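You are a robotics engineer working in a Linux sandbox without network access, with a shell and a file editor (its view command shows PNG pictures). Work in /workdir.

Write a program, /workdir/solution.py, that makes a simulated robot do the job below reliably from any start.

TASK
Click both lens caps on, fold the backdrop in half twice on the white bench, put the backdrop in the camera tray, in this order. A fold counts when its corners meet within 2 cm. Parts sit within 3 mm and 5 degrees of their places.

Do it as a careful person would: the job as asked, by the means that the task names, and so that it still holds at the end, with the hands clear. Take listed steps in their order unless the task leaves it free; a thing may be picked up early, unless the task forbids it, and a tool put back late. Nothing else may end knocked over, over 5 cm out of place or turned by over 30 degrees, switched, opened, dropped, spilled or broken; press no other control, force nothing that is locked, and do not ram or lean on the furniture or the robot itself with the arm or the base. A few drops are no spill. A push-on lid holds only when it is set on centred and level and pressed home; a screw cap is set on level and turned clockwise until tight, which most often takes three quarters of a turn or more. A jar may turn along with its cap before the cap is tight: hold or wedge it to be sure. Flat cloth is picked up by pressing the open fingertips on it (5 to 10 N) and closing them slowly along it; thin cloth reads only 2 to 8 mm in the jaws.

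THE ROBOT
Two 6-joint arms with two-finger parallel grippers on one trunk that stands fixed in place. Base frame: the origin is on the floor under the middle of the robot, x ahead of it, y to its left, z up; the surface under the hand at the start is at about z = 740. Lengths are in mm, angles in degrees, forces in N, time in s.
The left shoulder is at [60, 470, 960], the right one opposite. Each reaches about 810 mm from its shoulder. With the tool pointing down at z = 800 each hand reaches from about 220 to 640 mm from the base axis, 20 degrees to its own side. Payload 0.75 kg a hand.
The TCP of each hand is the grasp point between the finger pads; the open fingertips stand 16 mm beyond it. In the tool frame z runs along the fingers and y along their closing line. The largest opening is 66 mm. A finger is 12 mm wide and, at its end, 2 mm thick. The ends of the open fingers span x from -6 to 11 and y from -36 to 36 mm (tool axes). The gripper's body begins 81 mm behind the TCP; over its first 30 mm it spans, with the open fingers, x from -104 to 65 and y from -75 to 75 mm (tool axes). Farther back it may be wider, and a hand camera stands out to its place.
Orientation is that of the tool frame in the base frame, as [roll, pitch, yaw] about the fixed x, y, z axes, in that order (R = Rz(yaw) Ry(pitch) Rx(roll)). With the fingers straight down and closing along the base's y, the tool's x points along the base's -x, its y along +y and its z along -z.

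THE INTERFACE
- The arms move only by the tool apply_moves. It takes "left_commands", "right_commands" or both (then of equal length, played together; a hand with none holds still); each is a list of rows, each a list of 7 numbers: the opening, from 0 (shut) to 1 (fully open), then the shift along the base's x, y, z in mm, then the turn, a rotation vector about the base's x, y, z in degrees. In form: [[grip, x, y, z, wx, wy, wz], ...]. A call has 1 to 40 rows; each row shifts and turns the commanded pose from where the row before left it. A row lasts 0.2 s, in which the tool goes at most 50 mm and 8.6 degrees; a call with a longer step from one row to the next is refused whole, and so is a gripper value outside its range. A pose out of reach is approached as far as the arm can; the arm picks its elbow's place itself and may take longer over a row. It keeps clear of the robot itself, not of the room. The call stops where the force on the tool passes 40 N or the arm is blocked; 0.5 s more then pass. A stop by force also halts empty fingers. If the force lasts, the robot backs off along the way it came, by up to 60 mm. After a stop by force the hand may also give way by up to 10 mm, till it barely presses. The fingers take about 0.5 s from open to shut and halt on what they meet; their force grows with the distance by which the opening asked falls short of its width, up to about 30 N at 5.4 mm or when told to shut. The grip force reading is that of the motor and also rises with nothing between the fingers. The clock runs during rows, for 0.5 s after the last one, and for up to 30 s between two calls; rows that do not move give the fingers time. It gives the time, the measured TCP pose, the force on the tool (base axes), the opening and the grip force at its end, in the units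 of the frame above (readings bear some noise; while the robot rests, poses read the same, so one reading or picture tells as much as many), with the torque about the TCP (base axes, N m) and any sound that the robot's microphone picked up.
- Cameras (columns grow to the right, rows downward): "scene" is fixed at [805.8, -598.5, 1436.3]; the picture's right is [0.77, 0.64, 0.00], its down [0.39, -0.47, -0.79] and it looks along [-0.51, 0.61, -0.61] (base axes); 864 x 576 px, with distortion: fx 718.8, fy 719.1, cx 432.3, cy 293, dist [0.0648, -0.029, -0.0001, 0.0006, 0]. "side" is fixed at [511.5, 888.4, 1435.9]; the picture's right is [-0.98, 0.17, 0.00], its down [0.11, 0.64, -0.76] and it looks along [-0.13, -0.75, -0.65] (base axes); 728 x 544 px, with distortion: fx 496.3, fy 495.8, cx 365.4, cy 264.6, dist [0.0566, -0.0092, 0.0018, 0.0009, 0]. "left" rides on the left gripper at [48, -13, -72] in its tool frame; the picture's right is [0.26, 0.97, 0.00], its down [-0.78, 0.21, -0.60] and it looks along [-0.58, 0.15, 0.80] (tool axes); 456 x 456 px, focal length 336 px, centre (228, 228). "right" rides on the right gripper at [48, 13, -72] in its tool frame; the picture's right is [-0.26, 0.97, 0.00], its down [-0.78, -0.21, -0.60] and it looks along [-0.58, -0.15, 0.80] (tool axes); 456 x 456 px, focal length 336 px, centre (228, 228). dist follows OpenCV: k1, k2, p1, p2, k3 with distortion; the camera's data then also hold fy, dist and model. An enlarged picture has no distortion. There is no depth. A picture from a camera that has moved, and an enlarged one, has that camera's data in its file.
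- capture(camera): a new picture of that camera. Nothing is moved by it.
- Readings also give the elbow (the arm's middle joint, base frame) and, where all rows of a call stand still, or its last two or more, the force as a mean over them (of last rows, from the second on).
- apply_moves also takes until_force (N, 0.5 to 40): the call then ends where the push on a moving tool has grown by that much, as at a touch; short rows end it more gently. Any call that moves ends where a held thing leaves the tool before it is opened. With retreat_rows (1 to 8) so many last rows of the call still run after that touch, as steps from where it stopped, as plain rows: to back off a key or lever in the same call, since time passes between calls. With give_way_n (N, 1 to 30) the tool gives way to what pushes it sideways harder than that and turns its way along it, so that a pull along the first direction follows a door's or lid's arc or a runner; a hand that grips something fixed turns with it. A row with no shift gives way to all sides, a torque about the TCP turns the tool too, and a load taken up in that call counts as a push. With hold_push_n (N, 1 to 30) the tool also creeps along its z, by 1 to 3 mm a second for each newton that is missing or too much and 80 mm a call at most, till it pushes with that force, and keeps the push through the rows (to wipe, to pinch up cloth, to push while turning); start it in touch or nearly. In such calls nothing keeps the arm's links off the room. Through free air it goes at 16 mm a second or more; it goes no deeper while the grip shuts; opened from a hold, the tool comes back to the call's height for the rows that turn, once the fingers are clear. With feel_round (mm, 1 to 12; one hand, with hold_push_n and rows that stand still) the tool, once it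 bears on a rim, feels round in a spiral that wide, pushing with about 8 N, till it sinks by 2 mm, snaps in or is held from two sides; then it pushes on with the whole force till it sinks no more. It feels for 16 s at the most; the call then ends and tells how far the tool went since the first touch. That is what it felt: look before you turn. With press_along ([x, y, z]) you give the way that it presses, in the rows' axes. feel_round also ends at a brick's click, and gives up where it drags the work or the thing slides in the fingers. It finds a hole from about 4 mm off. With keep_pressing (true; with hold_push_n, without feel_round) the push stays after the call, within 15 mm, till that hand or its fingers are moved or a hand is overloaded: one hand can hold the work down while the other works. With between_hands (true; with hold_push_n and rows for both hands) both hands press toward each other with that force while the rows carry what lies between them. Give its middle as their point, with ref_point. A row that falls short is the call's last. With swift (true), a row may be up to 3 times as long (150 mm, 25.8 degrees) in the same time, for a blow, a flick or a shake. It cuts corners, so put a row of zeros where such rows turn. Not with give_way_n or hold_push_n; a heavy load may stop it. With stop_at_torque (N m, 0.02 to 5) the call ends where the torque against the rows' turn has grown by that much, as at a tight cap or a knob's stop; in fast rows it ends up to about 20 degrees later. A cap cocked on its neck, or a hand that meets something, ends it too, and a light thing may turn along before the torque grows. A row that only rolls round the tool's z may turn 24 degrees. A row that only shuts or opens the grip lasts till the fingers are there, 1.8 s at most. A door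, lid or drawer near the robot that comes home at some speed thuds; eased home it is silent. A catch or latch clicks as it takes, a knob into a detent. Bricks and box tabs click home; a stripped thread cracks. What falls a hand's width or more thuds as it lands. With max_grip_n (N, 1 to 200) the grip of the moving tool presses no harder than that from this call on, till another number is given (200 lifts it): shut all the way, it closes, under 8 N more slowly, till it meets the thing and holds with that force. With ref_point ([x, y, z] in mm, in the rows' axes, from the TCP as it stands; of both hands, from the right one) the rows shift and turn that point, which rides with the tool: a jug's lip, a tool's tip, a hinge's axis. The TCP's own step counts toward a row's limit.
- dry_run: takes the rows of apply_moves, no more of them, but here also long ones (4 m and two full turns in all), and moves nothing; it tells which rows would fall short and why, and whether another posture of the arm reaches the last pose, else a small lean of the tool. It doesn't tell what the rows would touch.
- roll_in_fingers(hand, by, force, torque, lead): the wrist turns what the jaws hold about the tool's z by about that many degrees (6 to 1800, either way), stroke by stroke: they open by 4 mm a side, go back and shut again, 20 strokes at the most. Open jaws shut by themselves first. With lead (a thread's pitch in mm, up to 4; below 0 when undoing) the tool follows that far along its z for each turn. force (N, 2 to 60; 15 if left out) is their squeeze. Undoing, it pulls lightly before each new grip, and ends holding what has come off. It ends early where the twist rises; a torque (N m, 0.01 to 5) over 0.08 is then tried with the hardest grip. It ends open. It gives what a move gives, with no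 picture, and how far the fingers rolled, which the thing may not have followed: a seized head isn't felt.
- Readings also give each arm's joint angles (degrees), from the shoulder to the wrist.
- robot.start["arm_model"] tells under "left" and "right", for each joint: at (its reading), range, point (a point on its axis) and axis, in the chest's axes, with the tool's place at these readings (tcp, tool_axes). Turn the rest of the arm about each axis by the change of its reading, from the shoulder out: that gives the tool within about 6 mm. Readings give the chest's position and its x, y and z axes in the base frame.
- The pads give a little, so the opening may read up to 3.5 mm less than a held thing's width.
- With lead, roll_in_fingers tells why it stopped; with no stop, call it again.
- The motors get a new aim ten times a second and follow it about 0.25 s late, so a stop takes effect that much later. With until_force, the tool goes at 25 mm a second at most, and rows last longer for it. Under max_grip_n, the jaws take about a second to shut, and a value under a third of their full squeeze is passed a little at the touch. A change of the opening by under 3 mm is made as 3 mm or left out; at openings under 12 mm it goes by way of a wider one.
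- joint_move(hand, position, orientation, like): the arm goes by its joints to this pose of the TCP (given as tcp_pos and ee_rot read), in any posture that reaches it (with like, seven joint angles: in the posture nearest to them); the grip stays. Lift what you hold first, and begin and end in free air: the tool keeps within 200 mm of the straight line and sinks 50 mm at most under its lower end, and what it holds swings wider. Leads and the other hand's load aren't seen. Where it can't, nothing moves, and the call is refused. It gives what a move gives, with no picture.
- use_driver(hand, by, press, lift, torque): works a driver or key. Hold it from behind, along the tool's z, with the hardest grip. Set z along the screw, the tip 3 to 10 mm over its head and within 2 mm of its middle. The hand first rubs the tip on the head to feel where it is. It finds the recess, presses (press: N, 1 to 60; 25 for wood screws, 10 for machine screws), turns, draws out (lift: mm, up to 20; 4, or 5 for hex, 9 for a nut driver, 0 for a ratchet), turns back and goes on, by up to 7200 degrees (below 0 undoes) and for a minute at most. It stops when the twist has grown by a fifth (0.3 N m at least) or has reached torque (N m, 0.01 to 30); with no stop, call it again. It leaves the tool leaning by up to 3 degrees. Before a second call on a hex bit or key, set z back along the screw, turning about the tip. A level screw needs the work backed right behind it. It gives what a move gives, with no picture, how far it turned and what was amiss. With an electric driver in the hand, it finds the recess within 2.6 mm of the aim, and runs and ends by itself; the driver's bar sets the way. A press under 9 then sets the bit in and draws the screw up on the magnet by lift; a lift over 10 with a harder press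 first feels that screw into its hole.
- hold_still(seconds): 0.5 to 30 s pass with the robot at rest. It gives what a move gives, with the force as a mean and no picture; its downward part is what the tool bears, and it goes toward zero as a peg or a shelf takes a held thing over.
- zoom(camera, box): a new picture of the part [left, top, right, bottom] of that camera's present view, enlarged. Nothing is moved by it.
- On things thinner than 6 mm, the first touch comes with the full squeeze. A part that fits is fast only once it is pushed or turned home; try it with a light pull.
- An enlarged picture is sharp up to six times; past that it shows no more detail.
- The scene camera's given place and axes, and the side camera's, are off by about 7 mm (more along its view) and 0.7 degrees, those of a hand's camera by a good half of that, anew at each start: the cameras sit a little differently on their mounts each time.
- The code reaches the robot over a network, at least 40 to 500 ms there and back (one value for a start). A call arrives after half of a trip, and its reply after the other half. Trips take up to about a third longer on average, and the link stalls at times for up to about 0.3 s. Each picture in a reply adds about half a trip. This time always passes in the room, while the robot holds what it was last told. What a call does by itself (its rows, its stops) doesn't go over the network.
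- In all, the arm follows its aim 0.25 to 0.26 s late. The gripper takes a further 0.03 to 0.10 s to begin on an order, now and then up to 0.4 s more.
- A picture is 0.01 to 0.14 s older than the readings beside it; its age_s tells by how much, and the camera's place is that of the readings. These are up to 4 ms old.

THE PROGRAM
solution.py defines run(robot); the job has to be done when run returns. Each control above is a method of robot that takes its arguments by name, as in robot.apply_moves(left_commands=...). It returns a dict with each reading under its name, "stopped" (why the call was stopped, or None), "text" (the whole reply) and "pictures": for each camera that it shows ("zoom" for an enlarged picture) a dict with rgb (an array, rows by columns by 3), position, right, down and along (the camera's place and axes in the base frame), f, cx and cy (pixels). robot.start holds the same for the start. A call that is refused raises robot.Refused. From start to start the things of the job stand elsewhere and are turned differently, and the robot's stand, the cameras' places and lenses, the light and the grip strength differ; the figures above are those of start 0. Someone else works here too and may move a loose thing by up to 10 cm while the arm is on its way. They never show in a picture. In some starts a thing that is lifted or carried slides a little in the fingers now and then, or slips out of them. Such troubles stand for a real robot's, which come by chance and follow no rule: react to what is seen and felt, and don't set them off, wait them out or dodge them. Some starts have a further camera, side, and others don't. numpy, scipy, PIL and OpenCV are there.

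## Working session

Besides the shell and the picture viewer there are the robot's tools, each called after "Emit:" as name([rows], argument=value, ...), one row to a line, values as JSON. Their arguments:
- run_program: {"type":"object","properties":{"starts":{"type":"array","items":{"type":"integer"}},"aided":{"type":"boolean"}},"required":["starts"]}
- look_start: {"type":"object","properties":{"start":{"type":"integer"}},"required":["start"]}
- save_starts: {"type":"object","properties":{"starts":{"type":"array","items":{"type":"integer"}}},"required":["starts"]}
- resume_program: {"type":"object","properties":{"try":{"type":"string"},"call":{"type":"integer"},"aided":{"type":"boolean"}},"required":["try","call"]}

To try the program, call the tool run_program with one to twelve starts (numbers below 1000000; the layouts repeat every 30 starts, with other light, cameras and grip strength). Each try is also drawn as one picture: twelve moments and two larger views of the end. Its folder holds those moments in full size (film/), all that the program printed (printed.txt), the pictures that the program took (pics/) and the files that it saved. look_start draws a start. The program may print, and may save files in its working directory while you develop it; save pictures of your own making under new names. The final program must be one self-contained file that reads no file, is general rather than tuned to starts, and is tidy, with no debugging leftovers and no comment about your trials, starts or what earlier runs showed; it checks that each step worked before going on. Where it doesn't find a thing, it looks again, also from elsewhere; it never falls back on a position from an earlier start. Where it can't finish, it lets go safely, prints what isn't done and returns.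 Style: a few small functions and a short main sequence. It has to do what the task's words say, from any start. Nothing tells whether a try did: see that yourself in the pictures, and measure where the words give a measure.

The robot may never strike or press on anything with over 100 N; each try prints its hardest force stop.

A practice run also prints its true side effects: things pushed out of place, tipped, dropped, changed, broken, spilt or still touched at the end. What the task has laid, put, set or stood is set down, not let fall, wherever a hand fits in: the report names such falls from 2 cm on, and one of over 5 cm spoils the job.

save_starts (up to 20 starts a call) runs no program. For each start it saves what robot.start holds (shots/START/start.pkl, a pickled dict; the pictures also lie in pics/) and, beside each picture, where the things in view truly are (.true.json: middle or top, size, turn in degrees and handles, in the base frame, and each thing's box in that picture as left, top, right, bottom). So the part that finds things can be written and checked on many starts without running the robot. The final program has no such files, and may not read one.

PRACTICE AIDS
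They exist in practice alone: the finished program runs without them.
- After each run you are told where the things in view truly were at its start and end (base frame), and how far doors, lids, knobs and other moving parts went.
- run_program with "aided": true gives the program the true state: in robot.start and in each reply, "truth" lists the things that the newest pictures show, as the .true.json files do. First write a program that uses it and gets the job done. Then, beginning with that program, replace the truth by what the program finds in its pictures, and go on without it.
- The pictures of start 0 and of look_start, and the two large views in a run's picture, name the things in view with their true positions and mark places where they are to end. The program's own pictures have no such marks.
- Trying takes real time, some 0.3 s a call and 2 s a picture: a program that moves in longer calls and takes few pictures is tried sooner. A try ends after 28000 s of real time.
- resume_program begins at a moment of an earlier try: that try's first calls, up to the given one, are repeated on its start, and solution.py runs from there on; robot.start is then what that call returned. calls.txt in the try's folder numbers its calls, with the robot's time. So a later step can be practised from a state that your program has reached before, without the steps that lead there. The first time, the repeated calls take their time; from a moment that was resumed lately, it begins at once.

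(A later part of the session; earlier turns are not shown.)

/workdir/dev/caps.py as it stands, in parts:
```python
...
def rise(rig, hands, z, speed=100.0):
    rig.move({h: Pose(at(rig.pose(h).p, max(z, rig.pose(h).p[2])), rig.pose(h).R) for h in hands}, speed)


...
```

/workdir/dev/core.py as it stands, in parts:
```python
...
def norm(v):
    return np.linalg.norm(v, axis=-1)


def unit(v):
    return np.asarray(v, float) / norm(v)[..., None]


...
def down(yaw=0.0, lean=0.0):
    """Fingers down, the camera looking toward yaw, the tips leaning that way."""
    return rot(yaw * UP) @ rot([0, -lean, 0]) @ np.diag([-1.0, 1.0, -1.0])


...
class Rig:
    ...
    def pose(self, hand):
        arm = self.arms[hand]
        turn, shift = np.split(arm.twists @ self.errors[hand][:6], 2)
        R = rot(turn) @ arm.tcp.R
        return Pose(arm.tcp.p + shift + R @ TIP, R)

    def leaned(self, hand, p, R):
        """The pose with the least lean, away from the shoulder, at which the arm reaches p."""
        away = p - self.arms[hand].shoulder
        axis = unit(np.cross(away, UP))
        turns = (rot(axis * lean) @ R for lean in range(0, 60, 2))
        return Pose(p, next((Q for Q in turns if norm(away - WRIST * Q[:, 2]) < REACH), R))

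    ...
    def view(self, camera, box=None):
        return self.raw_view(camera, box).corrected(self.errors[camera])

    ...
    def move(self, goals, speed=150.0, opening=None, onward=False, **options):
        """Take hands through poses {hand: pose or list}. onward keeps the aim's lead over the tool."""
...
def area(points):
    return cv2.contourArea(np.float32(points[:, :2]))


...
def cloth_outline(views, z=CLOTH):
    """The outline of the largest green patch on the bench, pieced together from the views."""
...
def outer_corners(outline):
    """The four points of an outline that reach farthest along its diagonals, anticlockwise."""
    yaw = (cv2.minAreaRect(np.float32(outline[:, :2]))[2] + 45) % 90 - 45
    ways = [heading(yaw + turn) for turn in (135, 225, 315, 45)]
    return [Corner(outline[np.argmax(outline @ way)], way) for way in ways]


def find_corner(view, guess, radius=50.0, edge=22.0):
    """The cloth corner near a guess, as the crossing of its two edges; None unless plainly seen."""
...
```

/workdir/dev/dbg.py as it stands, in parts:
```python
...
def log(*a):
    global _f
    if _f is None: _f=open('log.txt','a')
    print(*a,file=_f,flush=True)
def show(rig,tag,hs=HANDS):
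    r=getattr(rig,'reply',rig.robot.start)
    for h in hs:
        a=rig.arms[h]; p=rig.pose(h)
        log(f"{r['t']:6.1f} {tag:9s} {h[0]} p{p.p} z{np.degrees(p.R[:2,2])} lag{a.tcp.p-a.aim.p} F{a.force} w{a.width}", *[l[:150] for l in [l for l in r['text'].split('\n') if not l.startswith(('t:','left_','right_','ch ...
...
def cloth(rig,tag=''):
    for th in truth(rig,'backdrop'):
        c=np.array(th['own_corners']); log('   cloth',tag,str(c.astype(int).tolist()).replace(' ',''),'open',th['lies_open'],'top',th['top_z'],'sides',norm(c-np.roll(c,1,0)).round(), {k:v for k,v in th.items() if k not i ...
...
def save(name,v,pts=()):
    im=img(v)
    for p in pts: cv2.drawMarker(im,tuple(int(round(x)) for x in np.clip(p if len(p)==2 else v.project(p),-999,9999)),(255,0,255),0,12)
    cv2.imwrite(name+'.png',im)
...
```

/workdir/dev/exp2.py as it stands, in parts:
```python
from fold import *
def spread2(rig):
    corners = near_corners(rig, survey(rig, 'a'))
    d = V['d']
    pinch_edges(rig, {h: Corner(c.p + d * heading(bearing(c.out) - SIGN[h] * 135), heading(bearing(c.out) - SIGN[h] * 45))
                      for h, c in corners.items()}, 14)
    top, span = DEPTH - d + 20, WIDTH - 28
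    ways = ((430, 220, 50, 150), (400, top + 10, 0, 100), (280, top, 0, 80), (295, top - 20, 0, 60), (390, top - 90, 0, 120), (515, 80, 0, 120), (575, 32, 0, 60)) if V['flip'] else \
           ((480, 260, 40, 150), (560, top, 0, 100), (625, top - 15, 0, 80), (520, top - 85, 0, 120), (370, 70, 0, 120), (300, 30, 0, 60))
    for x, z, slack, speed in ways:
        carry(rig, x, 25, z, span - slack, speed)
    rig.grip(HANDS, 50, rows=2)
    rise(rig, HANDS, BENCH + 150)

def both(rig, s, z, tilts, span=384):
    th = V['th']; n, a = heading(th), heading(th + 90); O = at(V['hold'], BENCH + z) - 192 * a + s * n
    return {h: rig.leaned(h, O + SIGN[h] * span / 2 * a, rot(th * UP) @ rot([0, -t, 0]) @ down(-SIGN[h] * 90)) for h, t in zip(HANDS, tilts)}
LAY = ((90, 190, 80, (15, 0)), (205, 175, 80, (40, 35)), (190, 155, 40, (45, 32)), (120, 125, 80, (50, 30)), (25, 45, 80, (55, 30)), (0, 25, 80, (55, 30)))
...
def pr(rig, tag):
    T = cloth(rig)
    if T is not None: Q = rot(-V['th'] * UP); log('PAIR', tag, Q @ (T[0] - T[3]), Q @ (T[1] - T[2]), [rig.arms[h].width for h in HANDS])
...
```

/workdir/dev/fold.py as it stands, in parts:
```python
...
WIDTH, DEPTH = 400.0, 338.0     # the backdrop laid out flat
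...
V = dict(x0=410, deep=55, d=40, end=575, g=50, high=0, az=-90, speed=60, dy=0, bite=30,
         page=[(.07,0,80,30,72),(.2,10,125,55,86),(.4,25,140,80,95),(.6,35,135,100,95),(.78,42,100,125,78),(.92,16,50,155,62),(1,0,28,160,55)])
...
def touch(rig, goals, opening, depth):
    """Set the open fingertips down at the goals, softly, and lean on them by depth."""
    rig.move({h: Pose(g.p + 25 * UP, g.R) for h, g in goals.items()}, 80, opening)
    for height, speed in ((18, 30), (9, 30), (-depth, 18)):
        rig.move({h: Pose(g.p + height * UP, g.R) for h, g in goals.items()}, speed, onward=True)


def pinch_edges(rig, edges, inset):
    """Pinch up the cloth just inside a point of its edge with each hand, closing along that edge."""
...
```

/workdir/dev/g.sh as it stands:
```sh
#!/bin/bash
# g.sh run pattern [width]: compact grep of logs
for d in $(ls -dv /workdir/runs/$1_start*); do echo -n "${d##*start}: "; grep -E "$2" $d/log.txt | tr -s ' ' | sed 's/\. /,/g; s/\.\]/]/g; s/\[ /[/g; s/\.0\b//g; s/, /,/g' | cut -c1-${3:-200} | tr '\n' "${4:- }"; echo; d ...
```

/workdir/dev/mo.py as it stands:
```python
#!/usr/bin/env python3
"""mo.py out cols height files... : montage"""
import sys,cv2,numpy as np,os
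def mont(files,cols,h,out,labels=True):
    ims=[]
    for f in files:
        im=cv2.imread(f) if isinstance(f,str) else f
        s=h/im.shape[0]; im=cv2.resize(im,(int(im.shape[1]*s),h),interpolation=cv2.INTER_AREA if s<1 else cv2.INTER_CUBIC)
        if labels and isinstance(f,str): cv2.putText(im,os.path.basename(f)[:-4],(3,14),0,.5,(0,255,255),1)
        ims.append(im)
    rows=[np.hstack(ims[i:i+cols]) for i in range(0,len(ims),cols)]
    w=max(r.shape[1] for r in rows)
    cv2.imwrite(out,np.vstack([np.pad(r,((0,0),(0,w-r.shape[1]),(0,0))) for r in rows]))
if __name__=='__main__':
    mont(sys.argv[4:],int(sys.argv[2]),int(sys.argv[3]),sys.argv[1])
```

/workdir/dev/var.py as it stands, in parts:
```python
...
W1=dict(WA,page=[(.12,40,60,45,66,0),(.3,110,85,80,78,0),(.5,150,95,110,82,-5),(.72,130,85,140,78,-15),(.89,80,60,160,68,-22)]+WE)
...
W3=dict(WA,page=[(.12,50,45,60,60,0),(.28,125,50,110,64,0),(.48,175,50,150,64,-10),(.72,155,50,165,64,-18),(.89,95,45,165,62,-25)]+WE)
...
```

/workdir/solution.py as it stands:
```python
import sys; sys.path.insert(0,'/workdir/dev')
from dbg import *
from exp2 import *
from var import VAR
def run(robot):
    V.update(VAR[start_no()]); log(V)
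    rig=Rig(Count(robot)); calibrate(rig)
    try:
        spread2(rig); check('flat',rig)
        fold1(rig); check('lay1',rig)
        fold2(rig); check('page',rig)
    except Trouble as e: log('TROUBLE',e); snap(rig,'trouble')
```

View /tmp/m.png

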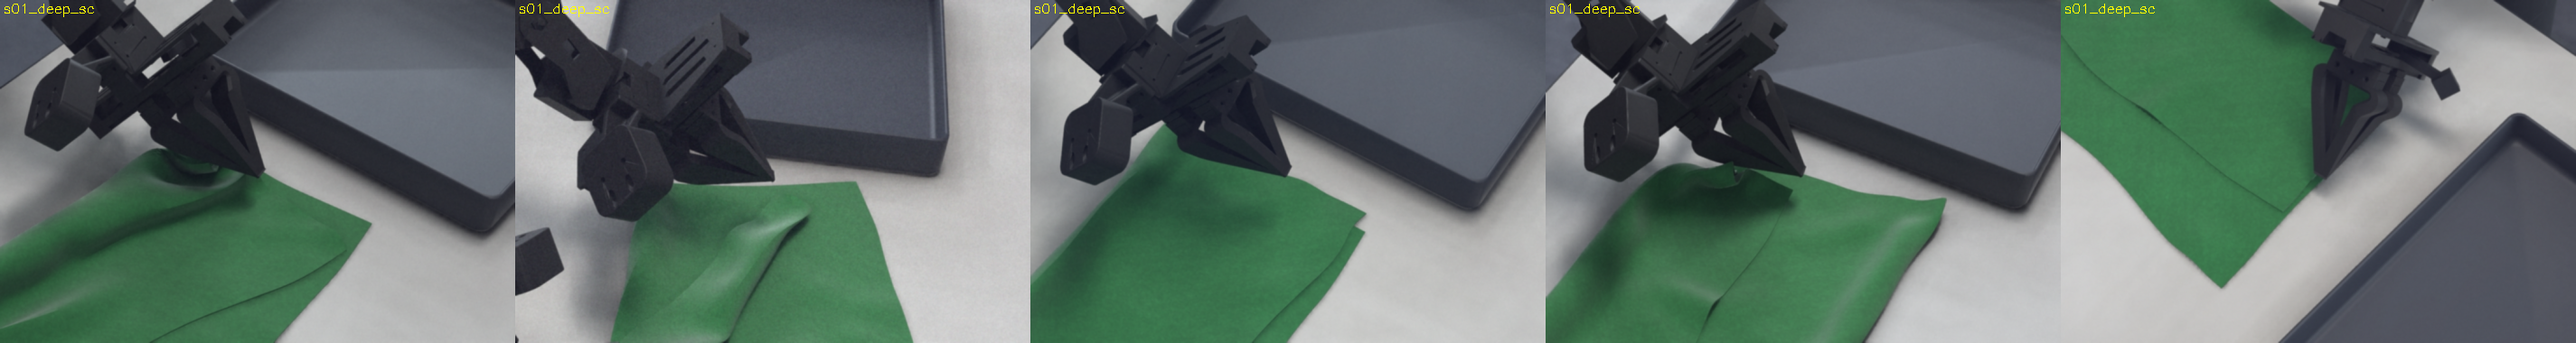

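```bash
cd /workdir
sed -n 38,52p runs/033_start20/calls.txt | cut -c1-220; dev/g.sh 033 'lifted' 200 | sed 's/p\[[^]]*\] z\[[^]]*\] lag\[[^]]*\] F\[[^]]*\]//g; s/stopped in row[^w]*//g' | cut -c1-250; python3 dev/mo.py /tmp/m.png 3 420 runs/033_start20/sv_a_right.png runs/033_start20/sv_b_scene.png runs/033_start2/sv_b_scene.png
```

```text
38 49.6 s apply_moves
39 50.8 s apply_moves
40 52.5 s apply_moves
41 60.8 s apply_moves
42 62.5 s apply_moves
43 64.7 s apply_moves
44 66.6 s apply_moves
45 68.9 s apply_moves
46 70.2 s apply_moves
47 72.0 s apply_moves
48 74.5 s apply_moves
49 76.6 s apply_moves
50 78.9 s apply_moves
51 80.8 s apply_moves
52 84.0 s apply_moves
2:  41.9 lifted l  w1.9  41.9 lifted r  w4.6  83.8 lifted l  w2.4  83.8 lifted r  w3.2 
4:  42.3 lifted l  w2.5 w the measured one  42.3 lifted r  w0 w the measured one  54.7 lifted r  w3.2  89.8 lifted l  w0  89.8 lifted r  w0  99.1 lifted l  w0  99.1 lifted r  w0  113.3 lifted l  w0  113.3 lifted r  w2 
7:  47.9 lifted l  w2.5  47.9 lifted r  w0  65.1 lifted r  w3.4  105.4 lifted l  w0  105.4 lifted r  w2.1  122.4 lifted l  w2.4 
10:  52.4 lifted l  w2.6 w the measured one  52.4 lifted r  w0 w the measured one  66.2 lifted r  w2.5  111.3 lifted l  w2.5  111.3 lifted r  w2.6 
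13:  38.1 lifted l  w2.2  38.1 lifted r  w2  72.1 lifted l  w2.2  72.1 lifted r  w2.4 
17:  45.9 lifted l  w2.3  45.9 lifted r  w3  84 lifted l  w2.3  84 lifted r  w1.9 
18:  39.3 lifted l  w2.6  39.3 lifted r  w2.6  75.8 lifted l  w2.3  75.8 lifted r  w2.3 
20:  45.2 lifted l  w2.4 w the measured one  45.2 lifted r  w0 w the measured one  62.5 lifted r  w3.5  100.8 lifted l  w0  100.8 lifted r  w0  111.1 lifted l  w0  111.1 lifted r  w0  120.5 lifted l  w0  120.5 lifted r  w0 
32:  40.2 lifted l  w2.3  40.2 lifted r  w2.3  74.8 lifted l  w2.3  74.8 lifted r  w2.3 
37:  40 lifted l  w2.5  40 lifted r  w1.7  80.9 lifted l  w2.2  80.9 lifted r  w2.2 
40:  38.2 lifted l  w2.5  38.2 lifted r  w2.5  75.3 lifted l  w0  75.3 lifted r  w2.2  86.8 lifted l  w0  97.8 lifted l  w0 
43:  38.5 lifted l  w2.2  38.5 lifted r  w3.4  77.8 lifted l  w2.2  77.8 lifted r  w2 
```

View /tmp/m.png

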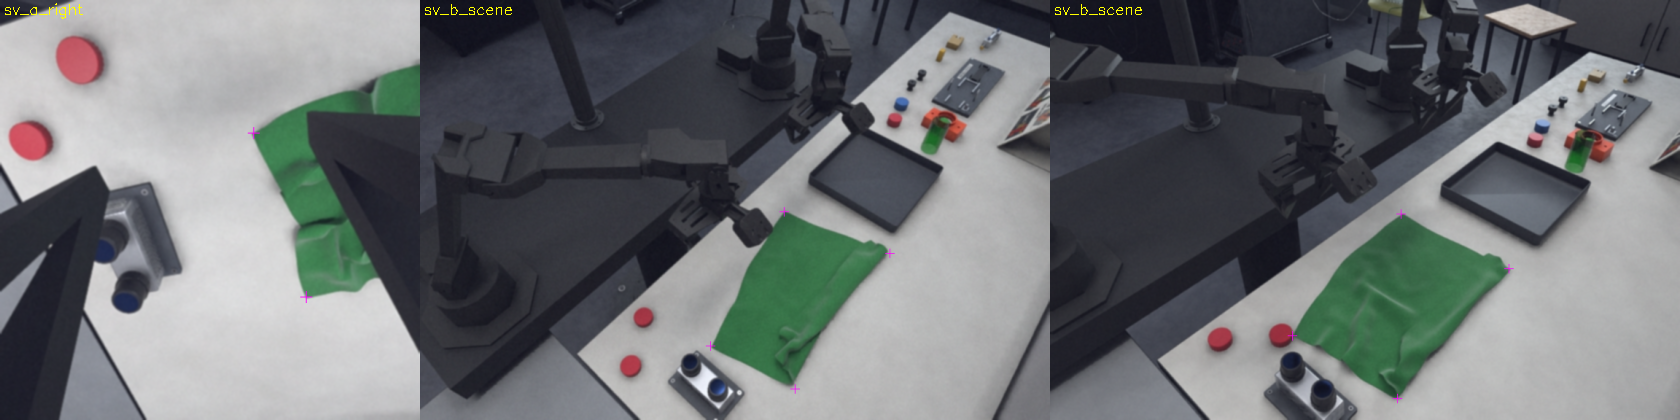

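```bash
cd /workdir && ls runs/033_start20/ | tr '\n' ' '; python3 dev/mo.py /tmp/m.png 4 456 runs/033_start20/near2*_left.png runs/033_start20/near2*_right.png runs/033_start20/sv_a_left.png runs/033_start32/sv_b_scene.png;  dev/g.sh 033 '^survey' 200 | sed 's/array//g; s/741\.*//g'
```

```text
calls.txt film film.png flat.pkl log.txt near26_left.png near26_right.png near88_left.png near88_right.png pics printed.txt s01_trouble_sc.png solution.py sv_a_left.png sv_a_right.png sv_a_scene.png sv_b_left.png sv_b_right.png sv_b_scene.png 2: survey 68790 [([359.,156.,]),([413.,-122.,]),([649.,-91.,]),([600.,192.,])] survey 100365.5 [([323.,167.,]),([389.,-222.,]),([602.,-187.,]),([591.,186.,])] 
4: survey 68396 [([351.,151.,]),([404.,-122.,]),([640.,-92.,]),([591.,189.,])] survey 93826.5 [([349.,160.,]),([457.,-222.,]),([631.,-160.,]),([621.,232.,])] 
7: survey 68459.5 [([351.,156.,]),([405.,-119.,]),([642.,-86.,]),([592.,193.,])] survey 97603 [([330.,152.,]),([432.,-230.,]),([620.,-175.,]),([598.,239.,])] 
10: survey 67008 [([352.,153.,]),([405.,-122.,]),([639.,-93.,]),([590.,189.,])] survey 104312 [([342.,159.,]),([420.,-223.,]),([662.,-173.,]),([602.,227.,])] 
13: survey 67784.5 [([357.,150.,]),([409.,-123.,]),([644.,-94.,]),([598.,186.,])] survey 112808.5 [([283.,232.,]),([277.,-155.,]),([538.,-192.,]),([561.,203.,])] 
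17: survey 68795 [([346.,153.,]),([400.,-123.,]),([634.,-94.,]),([586.,190.,])] survey 116930 [([259.,184.,]),([232.,-163.,]),([520.,-222.,]),([561.,178.,])] 
18: survey 67160 [([351.,154.,]),([403.,-124.,]),([637.,-95.,]),([589.,188.,])] survey 105725.5 [([337.,193.,]),([365.,-206.,]),([607.,-175.,]),([622.,204.,])] 
20: survey 67608 [([356.,146.,]),([406.,-128.,]),([640.,-103.,]),([595.,181.,])] survey 90139.5 [([354.,154.,]),([449.,-227.,]),([633.,-184.,]),([620.,216.,])] 
32: survey 67859.5 [([359.,158.,]),([412.,-120.,]),([646.,-91.,]),([598.,193.,])] survey 114983.5 [([303.,200.,]),([330.,-200.,]),([613.,-173.,]),([600.,223.,])] 
37: survey 69434 [([349.,156.,]),([405.,-119.,]),([641.,-89.,]),([591.,195.,])] survey 118298.5 [([282.,230.,]),([278.,-181.,]),([541.,-199.,]),([572.,198.,])] 
40: survey 67768.5 [([354.,155.,]),([406.,-121.,]),([641.,-91.,]),([591.,191.,])] survey 113834.5 [([273.,225.,]),([289.,-177.,]),([543.,-208.,]),([572.,192.,])] 
43: survey 67763 [([358.,151.,]),([410.,-124.,]),([644.,-96.,]),([596.,188.,])] survey 111310.5 [([264.,235.,]),([269.,-171.,]),([521.,-204.,]),([555.,192.,])] 
```

View /tmp/m.png

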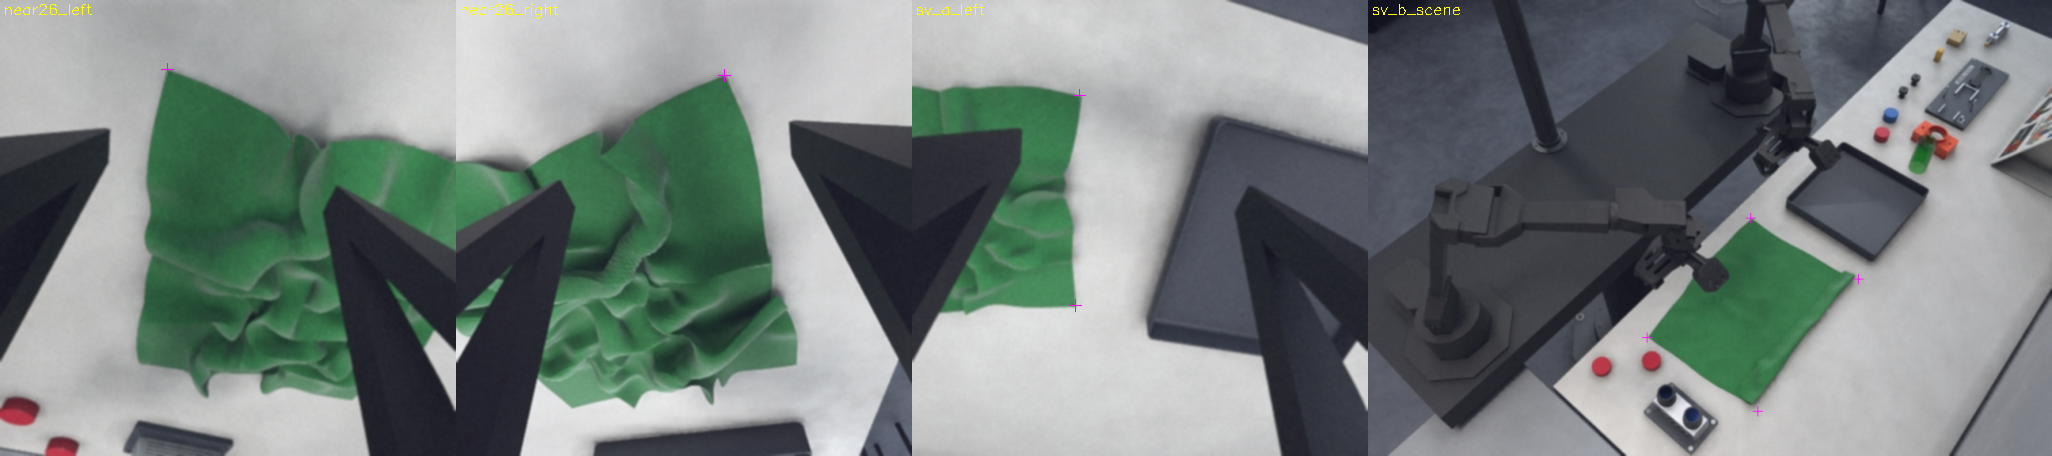

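```bash
cd /workdir && grep -E '^(TH|PG)| page ' runs/033_start18/log.txt | tr -s ' ' | sed 's/z\[.*F/F/' | cut -c1-90 | tr '\n' ' '; grep 'cloth' runs/033_start18/log.txt | tail -13 | cut -c1-80 | sed -n '1p;4p;6p;9p;13p'; python3 dev/mo.py /tmp/m.png 4 330 runs/033_start18/s0*.png runs/033_start37/s0*.png
```

```text
TH -9.160004522336408 359.91640280982074  97.8 page l p[509.1 173.7 789.7] F[-4.6 5.5 4.7] w2.3 PG [ 46. 141. 50.] [140. 212. 1.] [132. 179. 1.]  99.9 page l p[574.3 105.7 793.9] F[-6.2 7. 3.9] w2.3 PG [121. 84. 54.] [161. 196. 15.] [132. 180. 1.]  101.7 page l p[609.8 24.5 790.3] F[-9.3 7.6 4.1] w2.3  cloth page [[686,94,741],[548,-166,747],[537,-177,741],[653,132,751]] open 0.37 top 807.0 PG [169. 10. 50.] [234. 90. 1.] [195. 123. 11.]  103.8 page l p[580.3 -54.5 789.1] F[-8.1 9.1 5.7] w2.3  cloth page [[687,-15,741],[548,-166,747],[537,-177,741],[663,27,754]] open 0.36 top 806.0 PG [153. -73. 49.] [252. -17. 1.] [221. 21. 14.]  105.8 page l p[ 511.4 -106.6 773.8] F[ 3. -5.6 -3.5] w2.3  cloth page [[643,-112,741],[547,-166,747],[537,-177,741],[634,-68,754]] open 0.34 top 790 PG [ 93. -135. 34.] [ 224. -120. 1.] [208. -78. 14.]  107.5 page l p[ 443. -120.7 759. ] F[ 8.2 -9.6 -6.1] w2.3 PG [ 28. -160. 19.] [ 170. -184. 1.] [ 168. -143. 14.]  108.6 page l p[ 416.9 -124.4 750.5] F[ 0.8 0.6 -3. ] w2.3 PG [ 3. -168. 10.] [ 146. -207. 1.] [ 149. -166. 15.] REP page 51.0 [[25, -5], [1, 4], [-1, -4], [28, 36]] CHECK page 84    cloth  [[613,229,741],[549,-165,747],[538,-177,741],[600,198,741]] open 0.48 
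   cloth  [[686,94,741],[548,-166,747],[537,-177,741],[653,132,751]] open 0.37 t
   cloth  [[687,-15,741],[548,-166,747],[537,-177,741],[663,27,754]] open 0.36 t
   cloth  [[580,-167,741],[537,-170,747],[534,-178,741],[584,-126,754]] open 0.3
   cloth end [[526,-192,742],[505,-178,743],[501,-184,741],[540,-153,755]] open 
```

View /tmp/m.png

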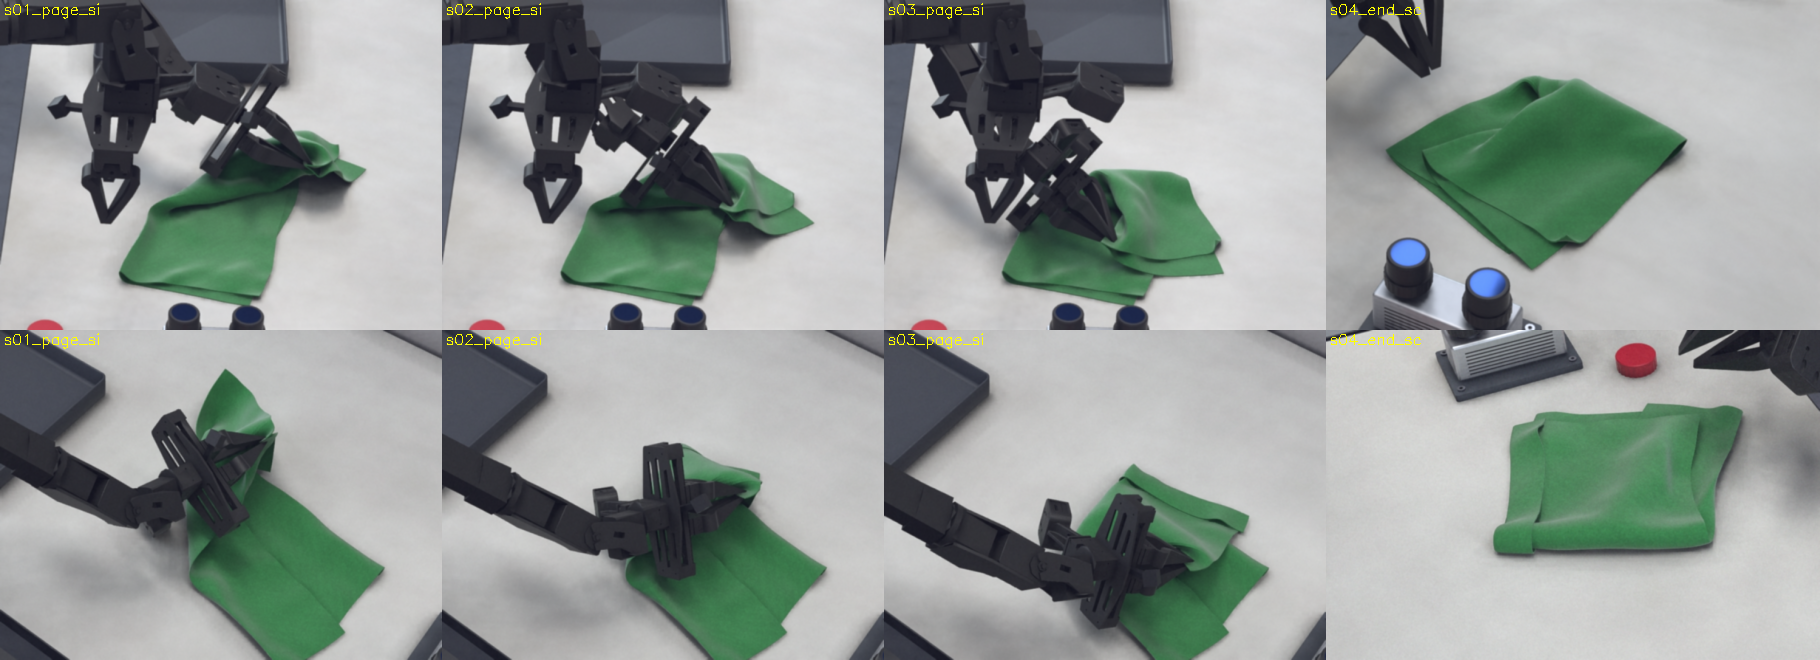

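```bash
cd /workdir/dev && cat >> exp2.py <<'E'

FLAT = [np.array([455 + x * DEPTH / 2, 25 + y * WIDTH / 2, CLOTH]) for x, y in ((-1, 1), (-1, -1), (1, -1), (1, 1))]
def four_corners(rig, tag=''):
    rig.move({h: Pose(np.array([400, 25 + SIGN[h] * 185, BENCH + 230]), down(0, -5)) for h in HANDS}, 200, OPENING)
    views = {camera: rig.view(camera) for camera in HANDS + ("scene",)}
    outline = cloth_outline(views.values())
    rough = outer_corners(outline)
    corners = [find_corner(views[h], c, 25, 30) or c for c, h in zip(rough, ("left", "right", "right", "left"))]
    for v in views.values(): save(f'sv_{tag}_{v.camera}', v, [c.p for c in corners])
    T = cloth(rig); P = np.array([c.p for c in corners])
    log('FOUR', tag, area(outline).__round__(), norm(P - np.roll(P, 1, 0)).round(), 'true', norm(T - np.roll(T, 1, 0)).round(), norm(T[0] - T[2]).round(), norm(T[1] - T[3]).round(), 'err', (P - T)[:, :2].round().astype(int).tolist(), [int(a is not b) for a, b in zip(corners, rough)])
    return corners
def draw_apart(rig, corners, pair):
    pair = dict(zip(HANDS, pair))
    pull = unit(FLAT[pair["left"]] - FLAT[pair["right"]])
    inset = V.get('inset', 32)
    touch(rig, {h: rig.leaned(h, corners[i].p - inset * corners[i].out, down()) for h, i in pair.items()}, 0, V.get('depth', 3)); show(rig, 'press')
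    z = {h: rig.pose(h).p[2] for h in HANDS}
    rig.move({h: Pose(at(FLAT[i] - inset * unit(np.sign(FLAT[i] - np.mean(FLAT, axis=0))) + SIGN[h] * V.get('over', 15) * pull, z[h]), rig.pose(h).R) for h, i in pair.items()}, 70, onward=True); show(rig, 'drawn')
    rise(rig, HANDS, BENCH + 70)
def smooth(rig):
    for k, pair in enumerate(V['pairs']):
        corners = four_corners(rig, str(k))
        rig.move({h: rig.leaned(h, corners[i].p - 32 * corners[i].out + 70 * UP, down()) for h, i in zip(HANDS, pair)}, opening=0)
        draw_apart(rig, corners, pair)
def fold1(rig):
    c = [c.p for c in four_corners(rig, 'f')]
    pinch_edges(rig, {h: Corner((a + b) / 2, SIGN[h] * unit(np.cross(UP, b - a))) for h, a, b in zip(HANDS, c[:2], c[:1:-1])}, 16)
    rise(rig, HANDS, BENCH + 190, 80)
    for s, z, speed, tilts in LAY:
        rig.move(both(rig, s, z, tilts, V.get('span', 378)), speed); pr(rig, f'lay{s}')
E
cat > var.py <<'E'
WA=dict(th=-6,hold=(455,222),deep=0,snaps=(2,4))
WE=[(.97,25,35,165,60,-25),(1,0,24,165,56,-25)]
P1=dict(WA,page=[(.12,40,60,45,66,0),(.3,110,85,80,78,0),(.5,150,95,110,82,-5),(.72,130,85,140,78,-15),(.89,80,60,160,68,-22)]+WE)
P2=dict(WA,page=[(.12,45,55,45,64,0),(.3,115,70,80,72,0),(.5,155,75,110,74,-5),(.72,140,70,140,70,-15),(.89,90,55,160,62,-22)]+WE)
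P3=dict(WA,page=[(.12,30,70,45,68,0),(.3,90,100,80,80,0),(.5,125,110,110,84,-5),(.72,115,90,140,78,-15),(.92,75,55,160,66,-22),(1,30,33,165,58,-25),WE[1]])
A=dict(pairs=[(0,2),(3,1)]); B=dict(pairs=[(3,2),(0,1)]); C=dict(pairs=[(0,2),(3,1),(0,2)]); D=dict(pairs=[(0,1),(3,2),(0,1)])
VAR={s:dict(p,**q) for s,p,q in zip([2,7,10,13,17,20,4,18,32,37,40,43],[P1,P2,P3]*4,[A]*3+[B]*3+[C]*3+[D]*3)}
E
cd .. && sed -i 's/spread2(rig)/smooth(rig)/' solution.py && cat solution.py | tail -8
```

```text
def run(robot):
    V.update(VAR[start_no()]); log(V)
    rig=Rig(Count(robot)); calibrate(rig)
    try:
        smooth(rig); check('flat',rig)
        fold1(rig); check('lay1',rig)
        fold2(rig); check('page',rig)
    except Trouble as e: log('TROUBLE',e); snap(rig,'trouble')
```

Emit:
run_program(starts=[2,7,10,13,17,20,4,18,32,37,40,43], aided=true)

```text
start 2: the program ran to its end; ended at 102 s after 77 calls; force stops 0; side effects: none; picture: runs/034_start2/film.png
truly, at the start (base frame, mm): lens cap middle [368.0, -241.0, 747.0], turned -97.0 degrees; lens cap middle [296.0, -319.0, 747.0], turned -55.0 degrees; backdrop middle [495.0, 29.0, 751.0], its own corners [[350.0, 154.0, 741.0], [403.0, -125.0, 741.0], [639.0, -96.0, 741.0], [592.0, 188.0, 741.0]], 53% lying open; white bench top [595.0, 470.0, 740.0], turned -90.0 degrees; backdrop tray top [465.0, 405.0, 744.0], turned -90.0 degrees; camera tray middle [465.0, 405.0, 757.0], turned -90.0 degrees
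truly, at the end (base frame, mm): lens cap middle [368.0, -241.0, 747.0], turned -97.0 degrees; lens cap middle [296.0, -319.0, 747.0], turned -55.0 degrees; backdrop middle [469.0, -71.0, 746.0], its own corners [[515.0, -188.0, 745.0], [520.0, -179.0, 741.0], [517.0, -184.0, 742.0], [526.0, -179.0, 743.0]], 27% lying open; white bench top [595.0, 470.0, 740.0], turned -90.0 degrees; backdrop tray top [465.0, 405.0, 744.0], turned -90.0 degrees; filter bowl middle [575.0, -630.0, 790.0], turned -90.0 degrees

start 7: the program ran to its end; ended at 120 s after 77 calls; force stops 0; side effects: none; picture: runs/034_start7/film.png
truly, at the start (base frame, mm): lens cap middle [380.0, -228.0, 747.0], turned -55.0 degrees; lens cap middle [288.0, -302.0, 747.0], turned -90.0 degrees; backdrop middle [495.0, 29.0, 751.0], its own corners [[350.0, 154.0, 741.0], [403.0, -125.0, 741.0], [639.0, -96.0, 741.0], [592.0, 188.0, 741.0]], 53% lying open; white bench top [595.0, 470.0, 740.0], turned -90.0 degrees; backdrop tray top [465.0, 405.0, 744.0], turned -90.0 degrees; camera tray middle [465.0, 405.0, 757.0], turned -90.0 degrees
truly, at the end (base frame, mm): lens cap middle [380.0, -228.0, 747.0], turned -55.0 degrees; lens cap middle [288.0, -302.0, 747.0], turned -90.0 degrees; backdrop middle [457.0, -80.0, 747.0], its own corners [[493.0, -198.0, 743.0], [485.0, -197.0, 743.0], [481.0, -202.0, 745.0], [508.0, -189.0, 741.0]], 29% lying open; white bench top [595.0, 470.0, 740.0], turned -90.0 degrees; backdrop tray top [465.0, 405.0, 744.0], turned -90.0 degrees; filter bowl middle [575.0, -630.0, 790.0], turned -90.0 degrees

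start 10: the program ran to its end; ended at 124 s after 77 calls; force stops 0; side effects: none; picture: runs/034_start10/film.png
truly, at the start (base frame, mm): lens cap middle [332.0, -256.0, 747.0], turned -95.0 degrees; lens cap middle [372.0, -370.0, 747.0], turned -89.0 degrees; backdrop middle [495.0, 29.0, 751.0], its own corners [[350.0, 154.0, 741.0], [403.0, -125.0, 741.0], [639.0, -96.0, 741.0], [592.0, 188.0, 741.0]], 53% lying open; white bench top [595.0, 470.0, 740.0], turned -90.0 degrees; backdrop tray top [465.0, 405.0, 744.0], turned -90.0 degrees
truly, at the end (base frame, mm): lens cap middle [332.0, -256.0, 747.0], turned -95.0 degrees; lens cap middle [372.0, -370.0, 747.0], turned -89.0 degrees; backdrop middle [468.0, -54.0, 746.0], its own corners [[520.0, -163.0, 744.0], [507.0, -171.0, 742.0], [504.0, -177.0, 744.0], [527.0, -160.0, 741.0]], 29% lying open; white bench top [595.0, 470.0, 740.0], turned -90.0 degrees; backdrop tray top [465.0, 405.0, 744.0], turned -90.0 degrees; filter bowl middle [575.0, -630.0, 790.0], turned -90.0 degrees

start 13: the program ran to its end; ended at 91 s after 77 calls; force stops 0; side effects: none; picture: runs/034_start13/film.png
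truly, at the start (base frame, mm): lens cap middle [357.0, -236.0, 747.0], turned -69.0 degrees; lens cap middle [336.0, -313.0, 747.0], turned -108.0 degrees; backdrop middle [495.0, 29.0, 751.0], its own corners [[350.0, 154.0, 741.0], [403.0, -125.0, 741.0], [639.0, -96.0, 741.0], [592.0, 188.0, 741.0]], 53% lying open; white bench top [595.0, 470.0, 740.0], turned -90.0 degrees; backdrop tray top [465.0, 405.0, 744.0], turned -90.0 degrees; camera tray middle [465.0, 405.0, 757.0], turned -90.0 degrees
truly, at the end (base frame, mm): lens cap middle [357.0, -236.0, 747.0], turned -69.0 degrees; lens cap middle [336.0, -313.0, 747.0], turned -108.0 degrees; backdrop middle [465.0, -58.0, 746.0], its own corners [[502.0, -164.0, 748.0], [511.0, -149.0, 741.0], [515.0, -182.0, 741.0], [520.0, -156.0, 746.0]], 28% lying open; white bench top [595.0, 470.0, 740.0], turned -90.0 degrees; backdrop tray top [465.0, 405.0, 744.0], turned -90.0 degrees; filter bowl middle [575.0, -630.0, 790.0], turned -90.0 degrees

start 17: the program ran to its end; ended at 113 s after 77 calls; force stops 0; side effects: none; picture: runs/034_start17/film.png
truly, at the start (base frame, mm): lens cap middle [319.0, -245.0, 747.0], turned -89.0 degrees; lens cap middle [333.0, -362.0, 747.0], turned -90.0 degrees; backdrop middle [495.0, 29.0, 751.0], its own corners [[350.0, 154.0, 741.0], [403.0, -125.0, 741.0], [639.0, -96.0, 741.0], [592.0, 188.0, 741.0]], 53% lying open; white bench top [595.0, 470.0, 740.0], turned -90.0 degrees; backdrop tray top [465.0, 405.0, 744.0], turned -90.0 degrees; camera tray middle [465.0, 405.0, 757.0], turned -90.0 degrees
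truly, at the end (base frame, mm): lens cap middle [319.0, -245.0, 747.0], turned -89.0 degrees; lens cap middle [333.0, -362.0, 747.0], turned -90.0 degrees; backdrop middle [469.0, -71.0, 746.0], its own corners [[517.0, -181.0, 743.0], [498.0, -187.0, 742.0], [494.0, -195.0, 743.0], [530.0, -173.0, 741.0]], 30% lying open; white bench top [595.0, 470.0, 740.0], turned -90.0 degrees; backdrop tray top [465.0, 405.0, 744.0], turned -90.0 degrees; filter bowl middle [575.0, -630.0, 790.0], turned -90.0 degrees

start 20: the program ran to its end; ended at 108 s after 77 calls; force stops 0; side effects: none; picture: runs/034_start20/film.png
truly, at the start (base frame, mm): lens cap middle [294.0, -271.0, 747.0], turned -56.0 degrees; lens cap middle [353.0, -358.0, 747.0], turned -69.0 degrees; backdrop middle [495.0, 29.0, 751.0], its own corners [[350.0, 154.0, 741.0], [403.0, -125.0, 741.0], [639.0, -96.0, 741.0], [592.0, 188.0, 741.0]], 53% lying open; white bench top [595.0, 470.0, 740.0], turned -90.0 degrees; backdrop tray top [465.0, 405.0, 744.0], turned -90.0 degrees
truly, at the end (base frame, mm): lens cap middle [294.0, -271.0, 747.0], turned -56.0 degrees; lens cap middle [353.0, -358.0, 747.0], turned -69.0 degrees; backdrop middle [463.0, -50.0, 746.0], its own corners [[502.0, -163.0, 743.0], [491.0, -165.0, 742.0], [488.0, -172.0, 744.0], [521.0, -156.0, 741.0]], 30% lying open; white bench top [595.0, 470.0, 740.0], turned -90.0 degrees; backdrop tray top [465.0, 405.0, 744.0], turned -90.0 degrees; filter bowl middle [575.0, -630.0, 790.0], turned -90.0 degrees

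start 4: the program ran to its end; ended at 115 s after 88 calls; force stops 0; side effects: none; picture: runs/034_start4/film.png
truly, at the start (base frame, mm): lens cap middle [350.0, -252.0, 747.0], turned -69.0 degrees; lens cap middle [290.0, -349.0, 747.0], turned -94.0 degrees; backdrop middle [495.0, 29.0, 751.0], its own corners [[350.0, 154.0, 741.0], [403.0, -125.0, 741.0], [639.0, -96.0, 741.0], [592.0, 188.0, 741.0]], 53% lying open; white bench top [595.0, 470.0, 740.0], turned -90.0 degrees; backdrop tray top [465.0, 405.0, 744.0], turned -90.0 degrees; camera tray middle [465.0, 405.0, 757.0], turned -90.0 degrees
truly, at the end (base frame, mm): lens cap middle [350.0, -252.0, 747.0], turned -69.0 degrees; lens cap middle [290.0, -349.0, 747.0], turned -94.0 degrees; backdrop middle [473.0, -58.0, 746.0], its own corners [[521.0, -169.0, 743.0], [516.0, -173.0, 742.0], [506.0, -185.0, 741.0], [534.0, -156.0, 742.0]], 29% lying open; white bench top [595.0, 470.0, 740.0], turned -90.0 degrees; backdrop tray top [465.0, 405.0, 744.0], turned -90.0 degrees

start 18: the program ran to its end; ended at 116 s after 88 calls; force stops 0; side effects: none; picture: runs/034_start18/film.png
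truly, at the start (base frame, mm): lens cap middle [309.0, -250.0, 747.0], turned -61.0 degrees; lens cap middle [469.0, -375.0, 747.0], turned -87.0 degrees; backdrop middle [495.0, 29.0, 751.0], its own corners [[350.0, 154.0, 741.0], [403.0, -125.0, 741.0], [639.0, -96.0, 741.0], [592.0, 188.0, 741.0]], 53% lying open; white bench top [595.0, 470.0, 740.0], turned -90.0 degrees; backdrop tray top [465.0, 405.0, 744.0], turned -90.0 degrees; camera tray middle [465.0, 405.0, 757.0], turned -90.0 degrees
truly, at the end (base frame, mm): lens cap middle [309.0, -250.0, 747.0], turned -61.0 degrees; lens cap middle [469.0, -375.0, 747.0], turned -87.0 degrees; backdrop middle [464.0, -65.0, 746.0], its own corners [[509.0, -177.0, 742.0], [493.0, -184.0, 744.0], [486.0, -194.0, 742.0], [526.0, -166.0, 741.0]], 29% lying open; white bench top [595.0, 470.0, 740.0], turned -90.0 degrees; backdrop tray top [465.0, 405.0, 744.0], turned -90.0 degrees; filter bowl middle [575.0, -630.0, 790.0], turned -90.0 degrees

start 32: the program ran to its end; ended at 111 s after 88 calls; force stops 0; side effects: none; picture: runs/034_start32/film.png
truly, at the start (base frame, mm): lens cap middle [368.0, -241.0, 747.0], turned -97.0 degrees; lens cap middle [296.0, -319.0, 747.0], turned -55.0 degrees; backdrop middle [495.0, 29.0, 751.0], its own corners [[350.0, 154.0, 741.0], [403.0, -125.0, 741.0], [639.0, -96.0, 741.0], [592.0, 188.0, 741.0]], 53% lying open; white bench top [595.0, 470.0, 740.0], turned -90.0 degrees; backdrop tray top [465.0, 405.0, 744.0], turned -90.0 degrees; camera tray middle [465.0, 405.0, 757.0], turned -90.0 degrees
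truly, at the end (base frame, mm): lens cap middle [368.0, -241.0, 747.0], turned -97.0 degrees; lens cap middle [296.0, -319.0, 747.0], turned -55.0 degrees; backdrop middle [469.0, -71.0, 746.0], its own corners [[518.0, -190.0, 741.0], [516.0, -177.0, 741.0], [508.0, -190.0, 741.0], [531.0, -177.0, 741.0]], 28% lying open; white bench top [595.0, 470.0, 740.0], turned -90.0 degrees; backdrop tray top [465.0, 405.0, 744.0], turned -90.0 degrees; filter bowl middle [575.0, -630.0, 790.0], turned -90.0 degrees

start 37: the program ran to its end; ended at 113 s after 88 calls; force stops 0; side effects: none; picture: runs/034_start37/film.png
truly, at the start (base frame, mm): lens cap middle [380.0, -228.0, 747.0], turned -55.0 degrees; lens cap middle [288.0, -302.0, 747.0], turned -90.0 degrees; backdrop middle [495.0, 29.0, 751.0], its own corners [[350.0, 154.0, 741.0], [403.0, -125.0, 741.0], [639.0, -96.0, 741.0], [592.0, 188.0, 741.0]], 53% lying open; white bench top [595.0, 470.0, 740.0], turned -90.0 degrees; backdrop tray top [465.0, 405.0, 744.0], turned -90.0 degrees; camera tray middle [465.0, 405.0, 757.0], turned -90.0 degrees
truly, at the end (base frame, mm): lens cap middle [380.0, -228.0, 747.0], turned -55.0 degrees; lens cap middle [288.0, -302.0, 747.0], turned -90.0 degrees; backdrop middle [466.0, -75.0, 746.0], its own corners [[508.0, -192.0, 745.0], [499.0, -187.0, 741.0], [494.0, -195.0, 742.0], [518.0, -186.0, 741.0]], 28% lying open; white bench top [595.0, 470.0, 740.0], turned -90.0 degrees; backdrop tray top [465.0, 405.0, 744.0], turned -90.0 degrees; filter bowl middle [575.0, -630.0, 790.0], turned -90.0 degrees

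start 40: the program ran to its end; ended at 115 s after 88 calls; force stops 0; side effects: none; picture: runs/034_start40/film.png
truly, at the start (base frame, mm): lens cap middle [332.0, -256.0, 747.0], turned -95.0 degrees; lens cap middle [372.0, -370.0, 747.0], turned -89.0 degrees; backdrop middle [495.0, 29.0, 751.0], its own corners [[350.0, 154.0, 741.0], [403.0, -125.0, 741.0], [639.0, -96.0, 741.0], [592.0, 188.0, 741.0]], 53% lying open; white bench top [595.0, 470.0, 740.0], turned -90.0 degrees; backdrop tray top [465.0, 405.0, 744.0], turned -90.0 degrees
truly, at the end (base frame, mm): lens cap middle [332.0, -256.0, 747.0], turned -95.0 degrees; lens cap middle [372.0, -370.0, 747.0], turned -89.0 degrees; backdrop middle [462.0, -71.0, 747.0], its own corners [[507.0, -177.0, 745.0], [497.0, -187.0, 742.0], [496.0, -192.0, 744.0], [524.0, -174.0, 741.0]], 29% lying open; white bench top [595.0, 470.0, 740.0], turned -90.0 degrees; backdrop tray top [465.0, 405.0, 744.0], turned -90.0 degrees; filter bowl middle [575.0, -630.0, 790.0], turned -90.0 degrees

start 43: the program ran to its end; ended at 109 s after 88 calls; force stops 0; side effects: none; picture: runs/034_start43/film.png
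truly, at the start (base frame, mm): lens cap middle [357.0, -236.0, 747.0], turned -69.0 degrees; lens cap middle [336.0, -313.0, 747.0], turned -108.0 degrees; backdrop middle [495.0, 29.0, 751.0], its own corners [[350.0, 154.0, 741.0], [403.0, -125.0, 741.0], [639.0, -96.0, 741.0], [592.0, 188.0, 741.0]], 53% lying open; white bench top [595.0, 470.0, 740.0], turned -90.0 degrees; backdrop tray top [465.0, 405.0, 744.0], turned -90.0 degrees; camera tray middle [465.0, 405.0, 757.0], turned -90.0 degrees
truly, at the end (base frame, mm): lens cap middle [357.0, -236.0, 747.0], turned -69.0 degrees; lens cap middle [336.0, -313.0, 747.0], turned -108.0 degrees; backdrop middle [456.0, -61.0, 746.0], its own corners [[487.0, -175.0, 746.0], [484.0, -176.0, 741.0], [481.0, -182.0, 743.0], [505.0, -175.0, 741.0]], 29% lying open; white bench top [595.0, 470.0, 740.0], turned -90.0 degrees; backdrop tray top [465.0, 405.0, 744.0], turned -90.0 degrees
```

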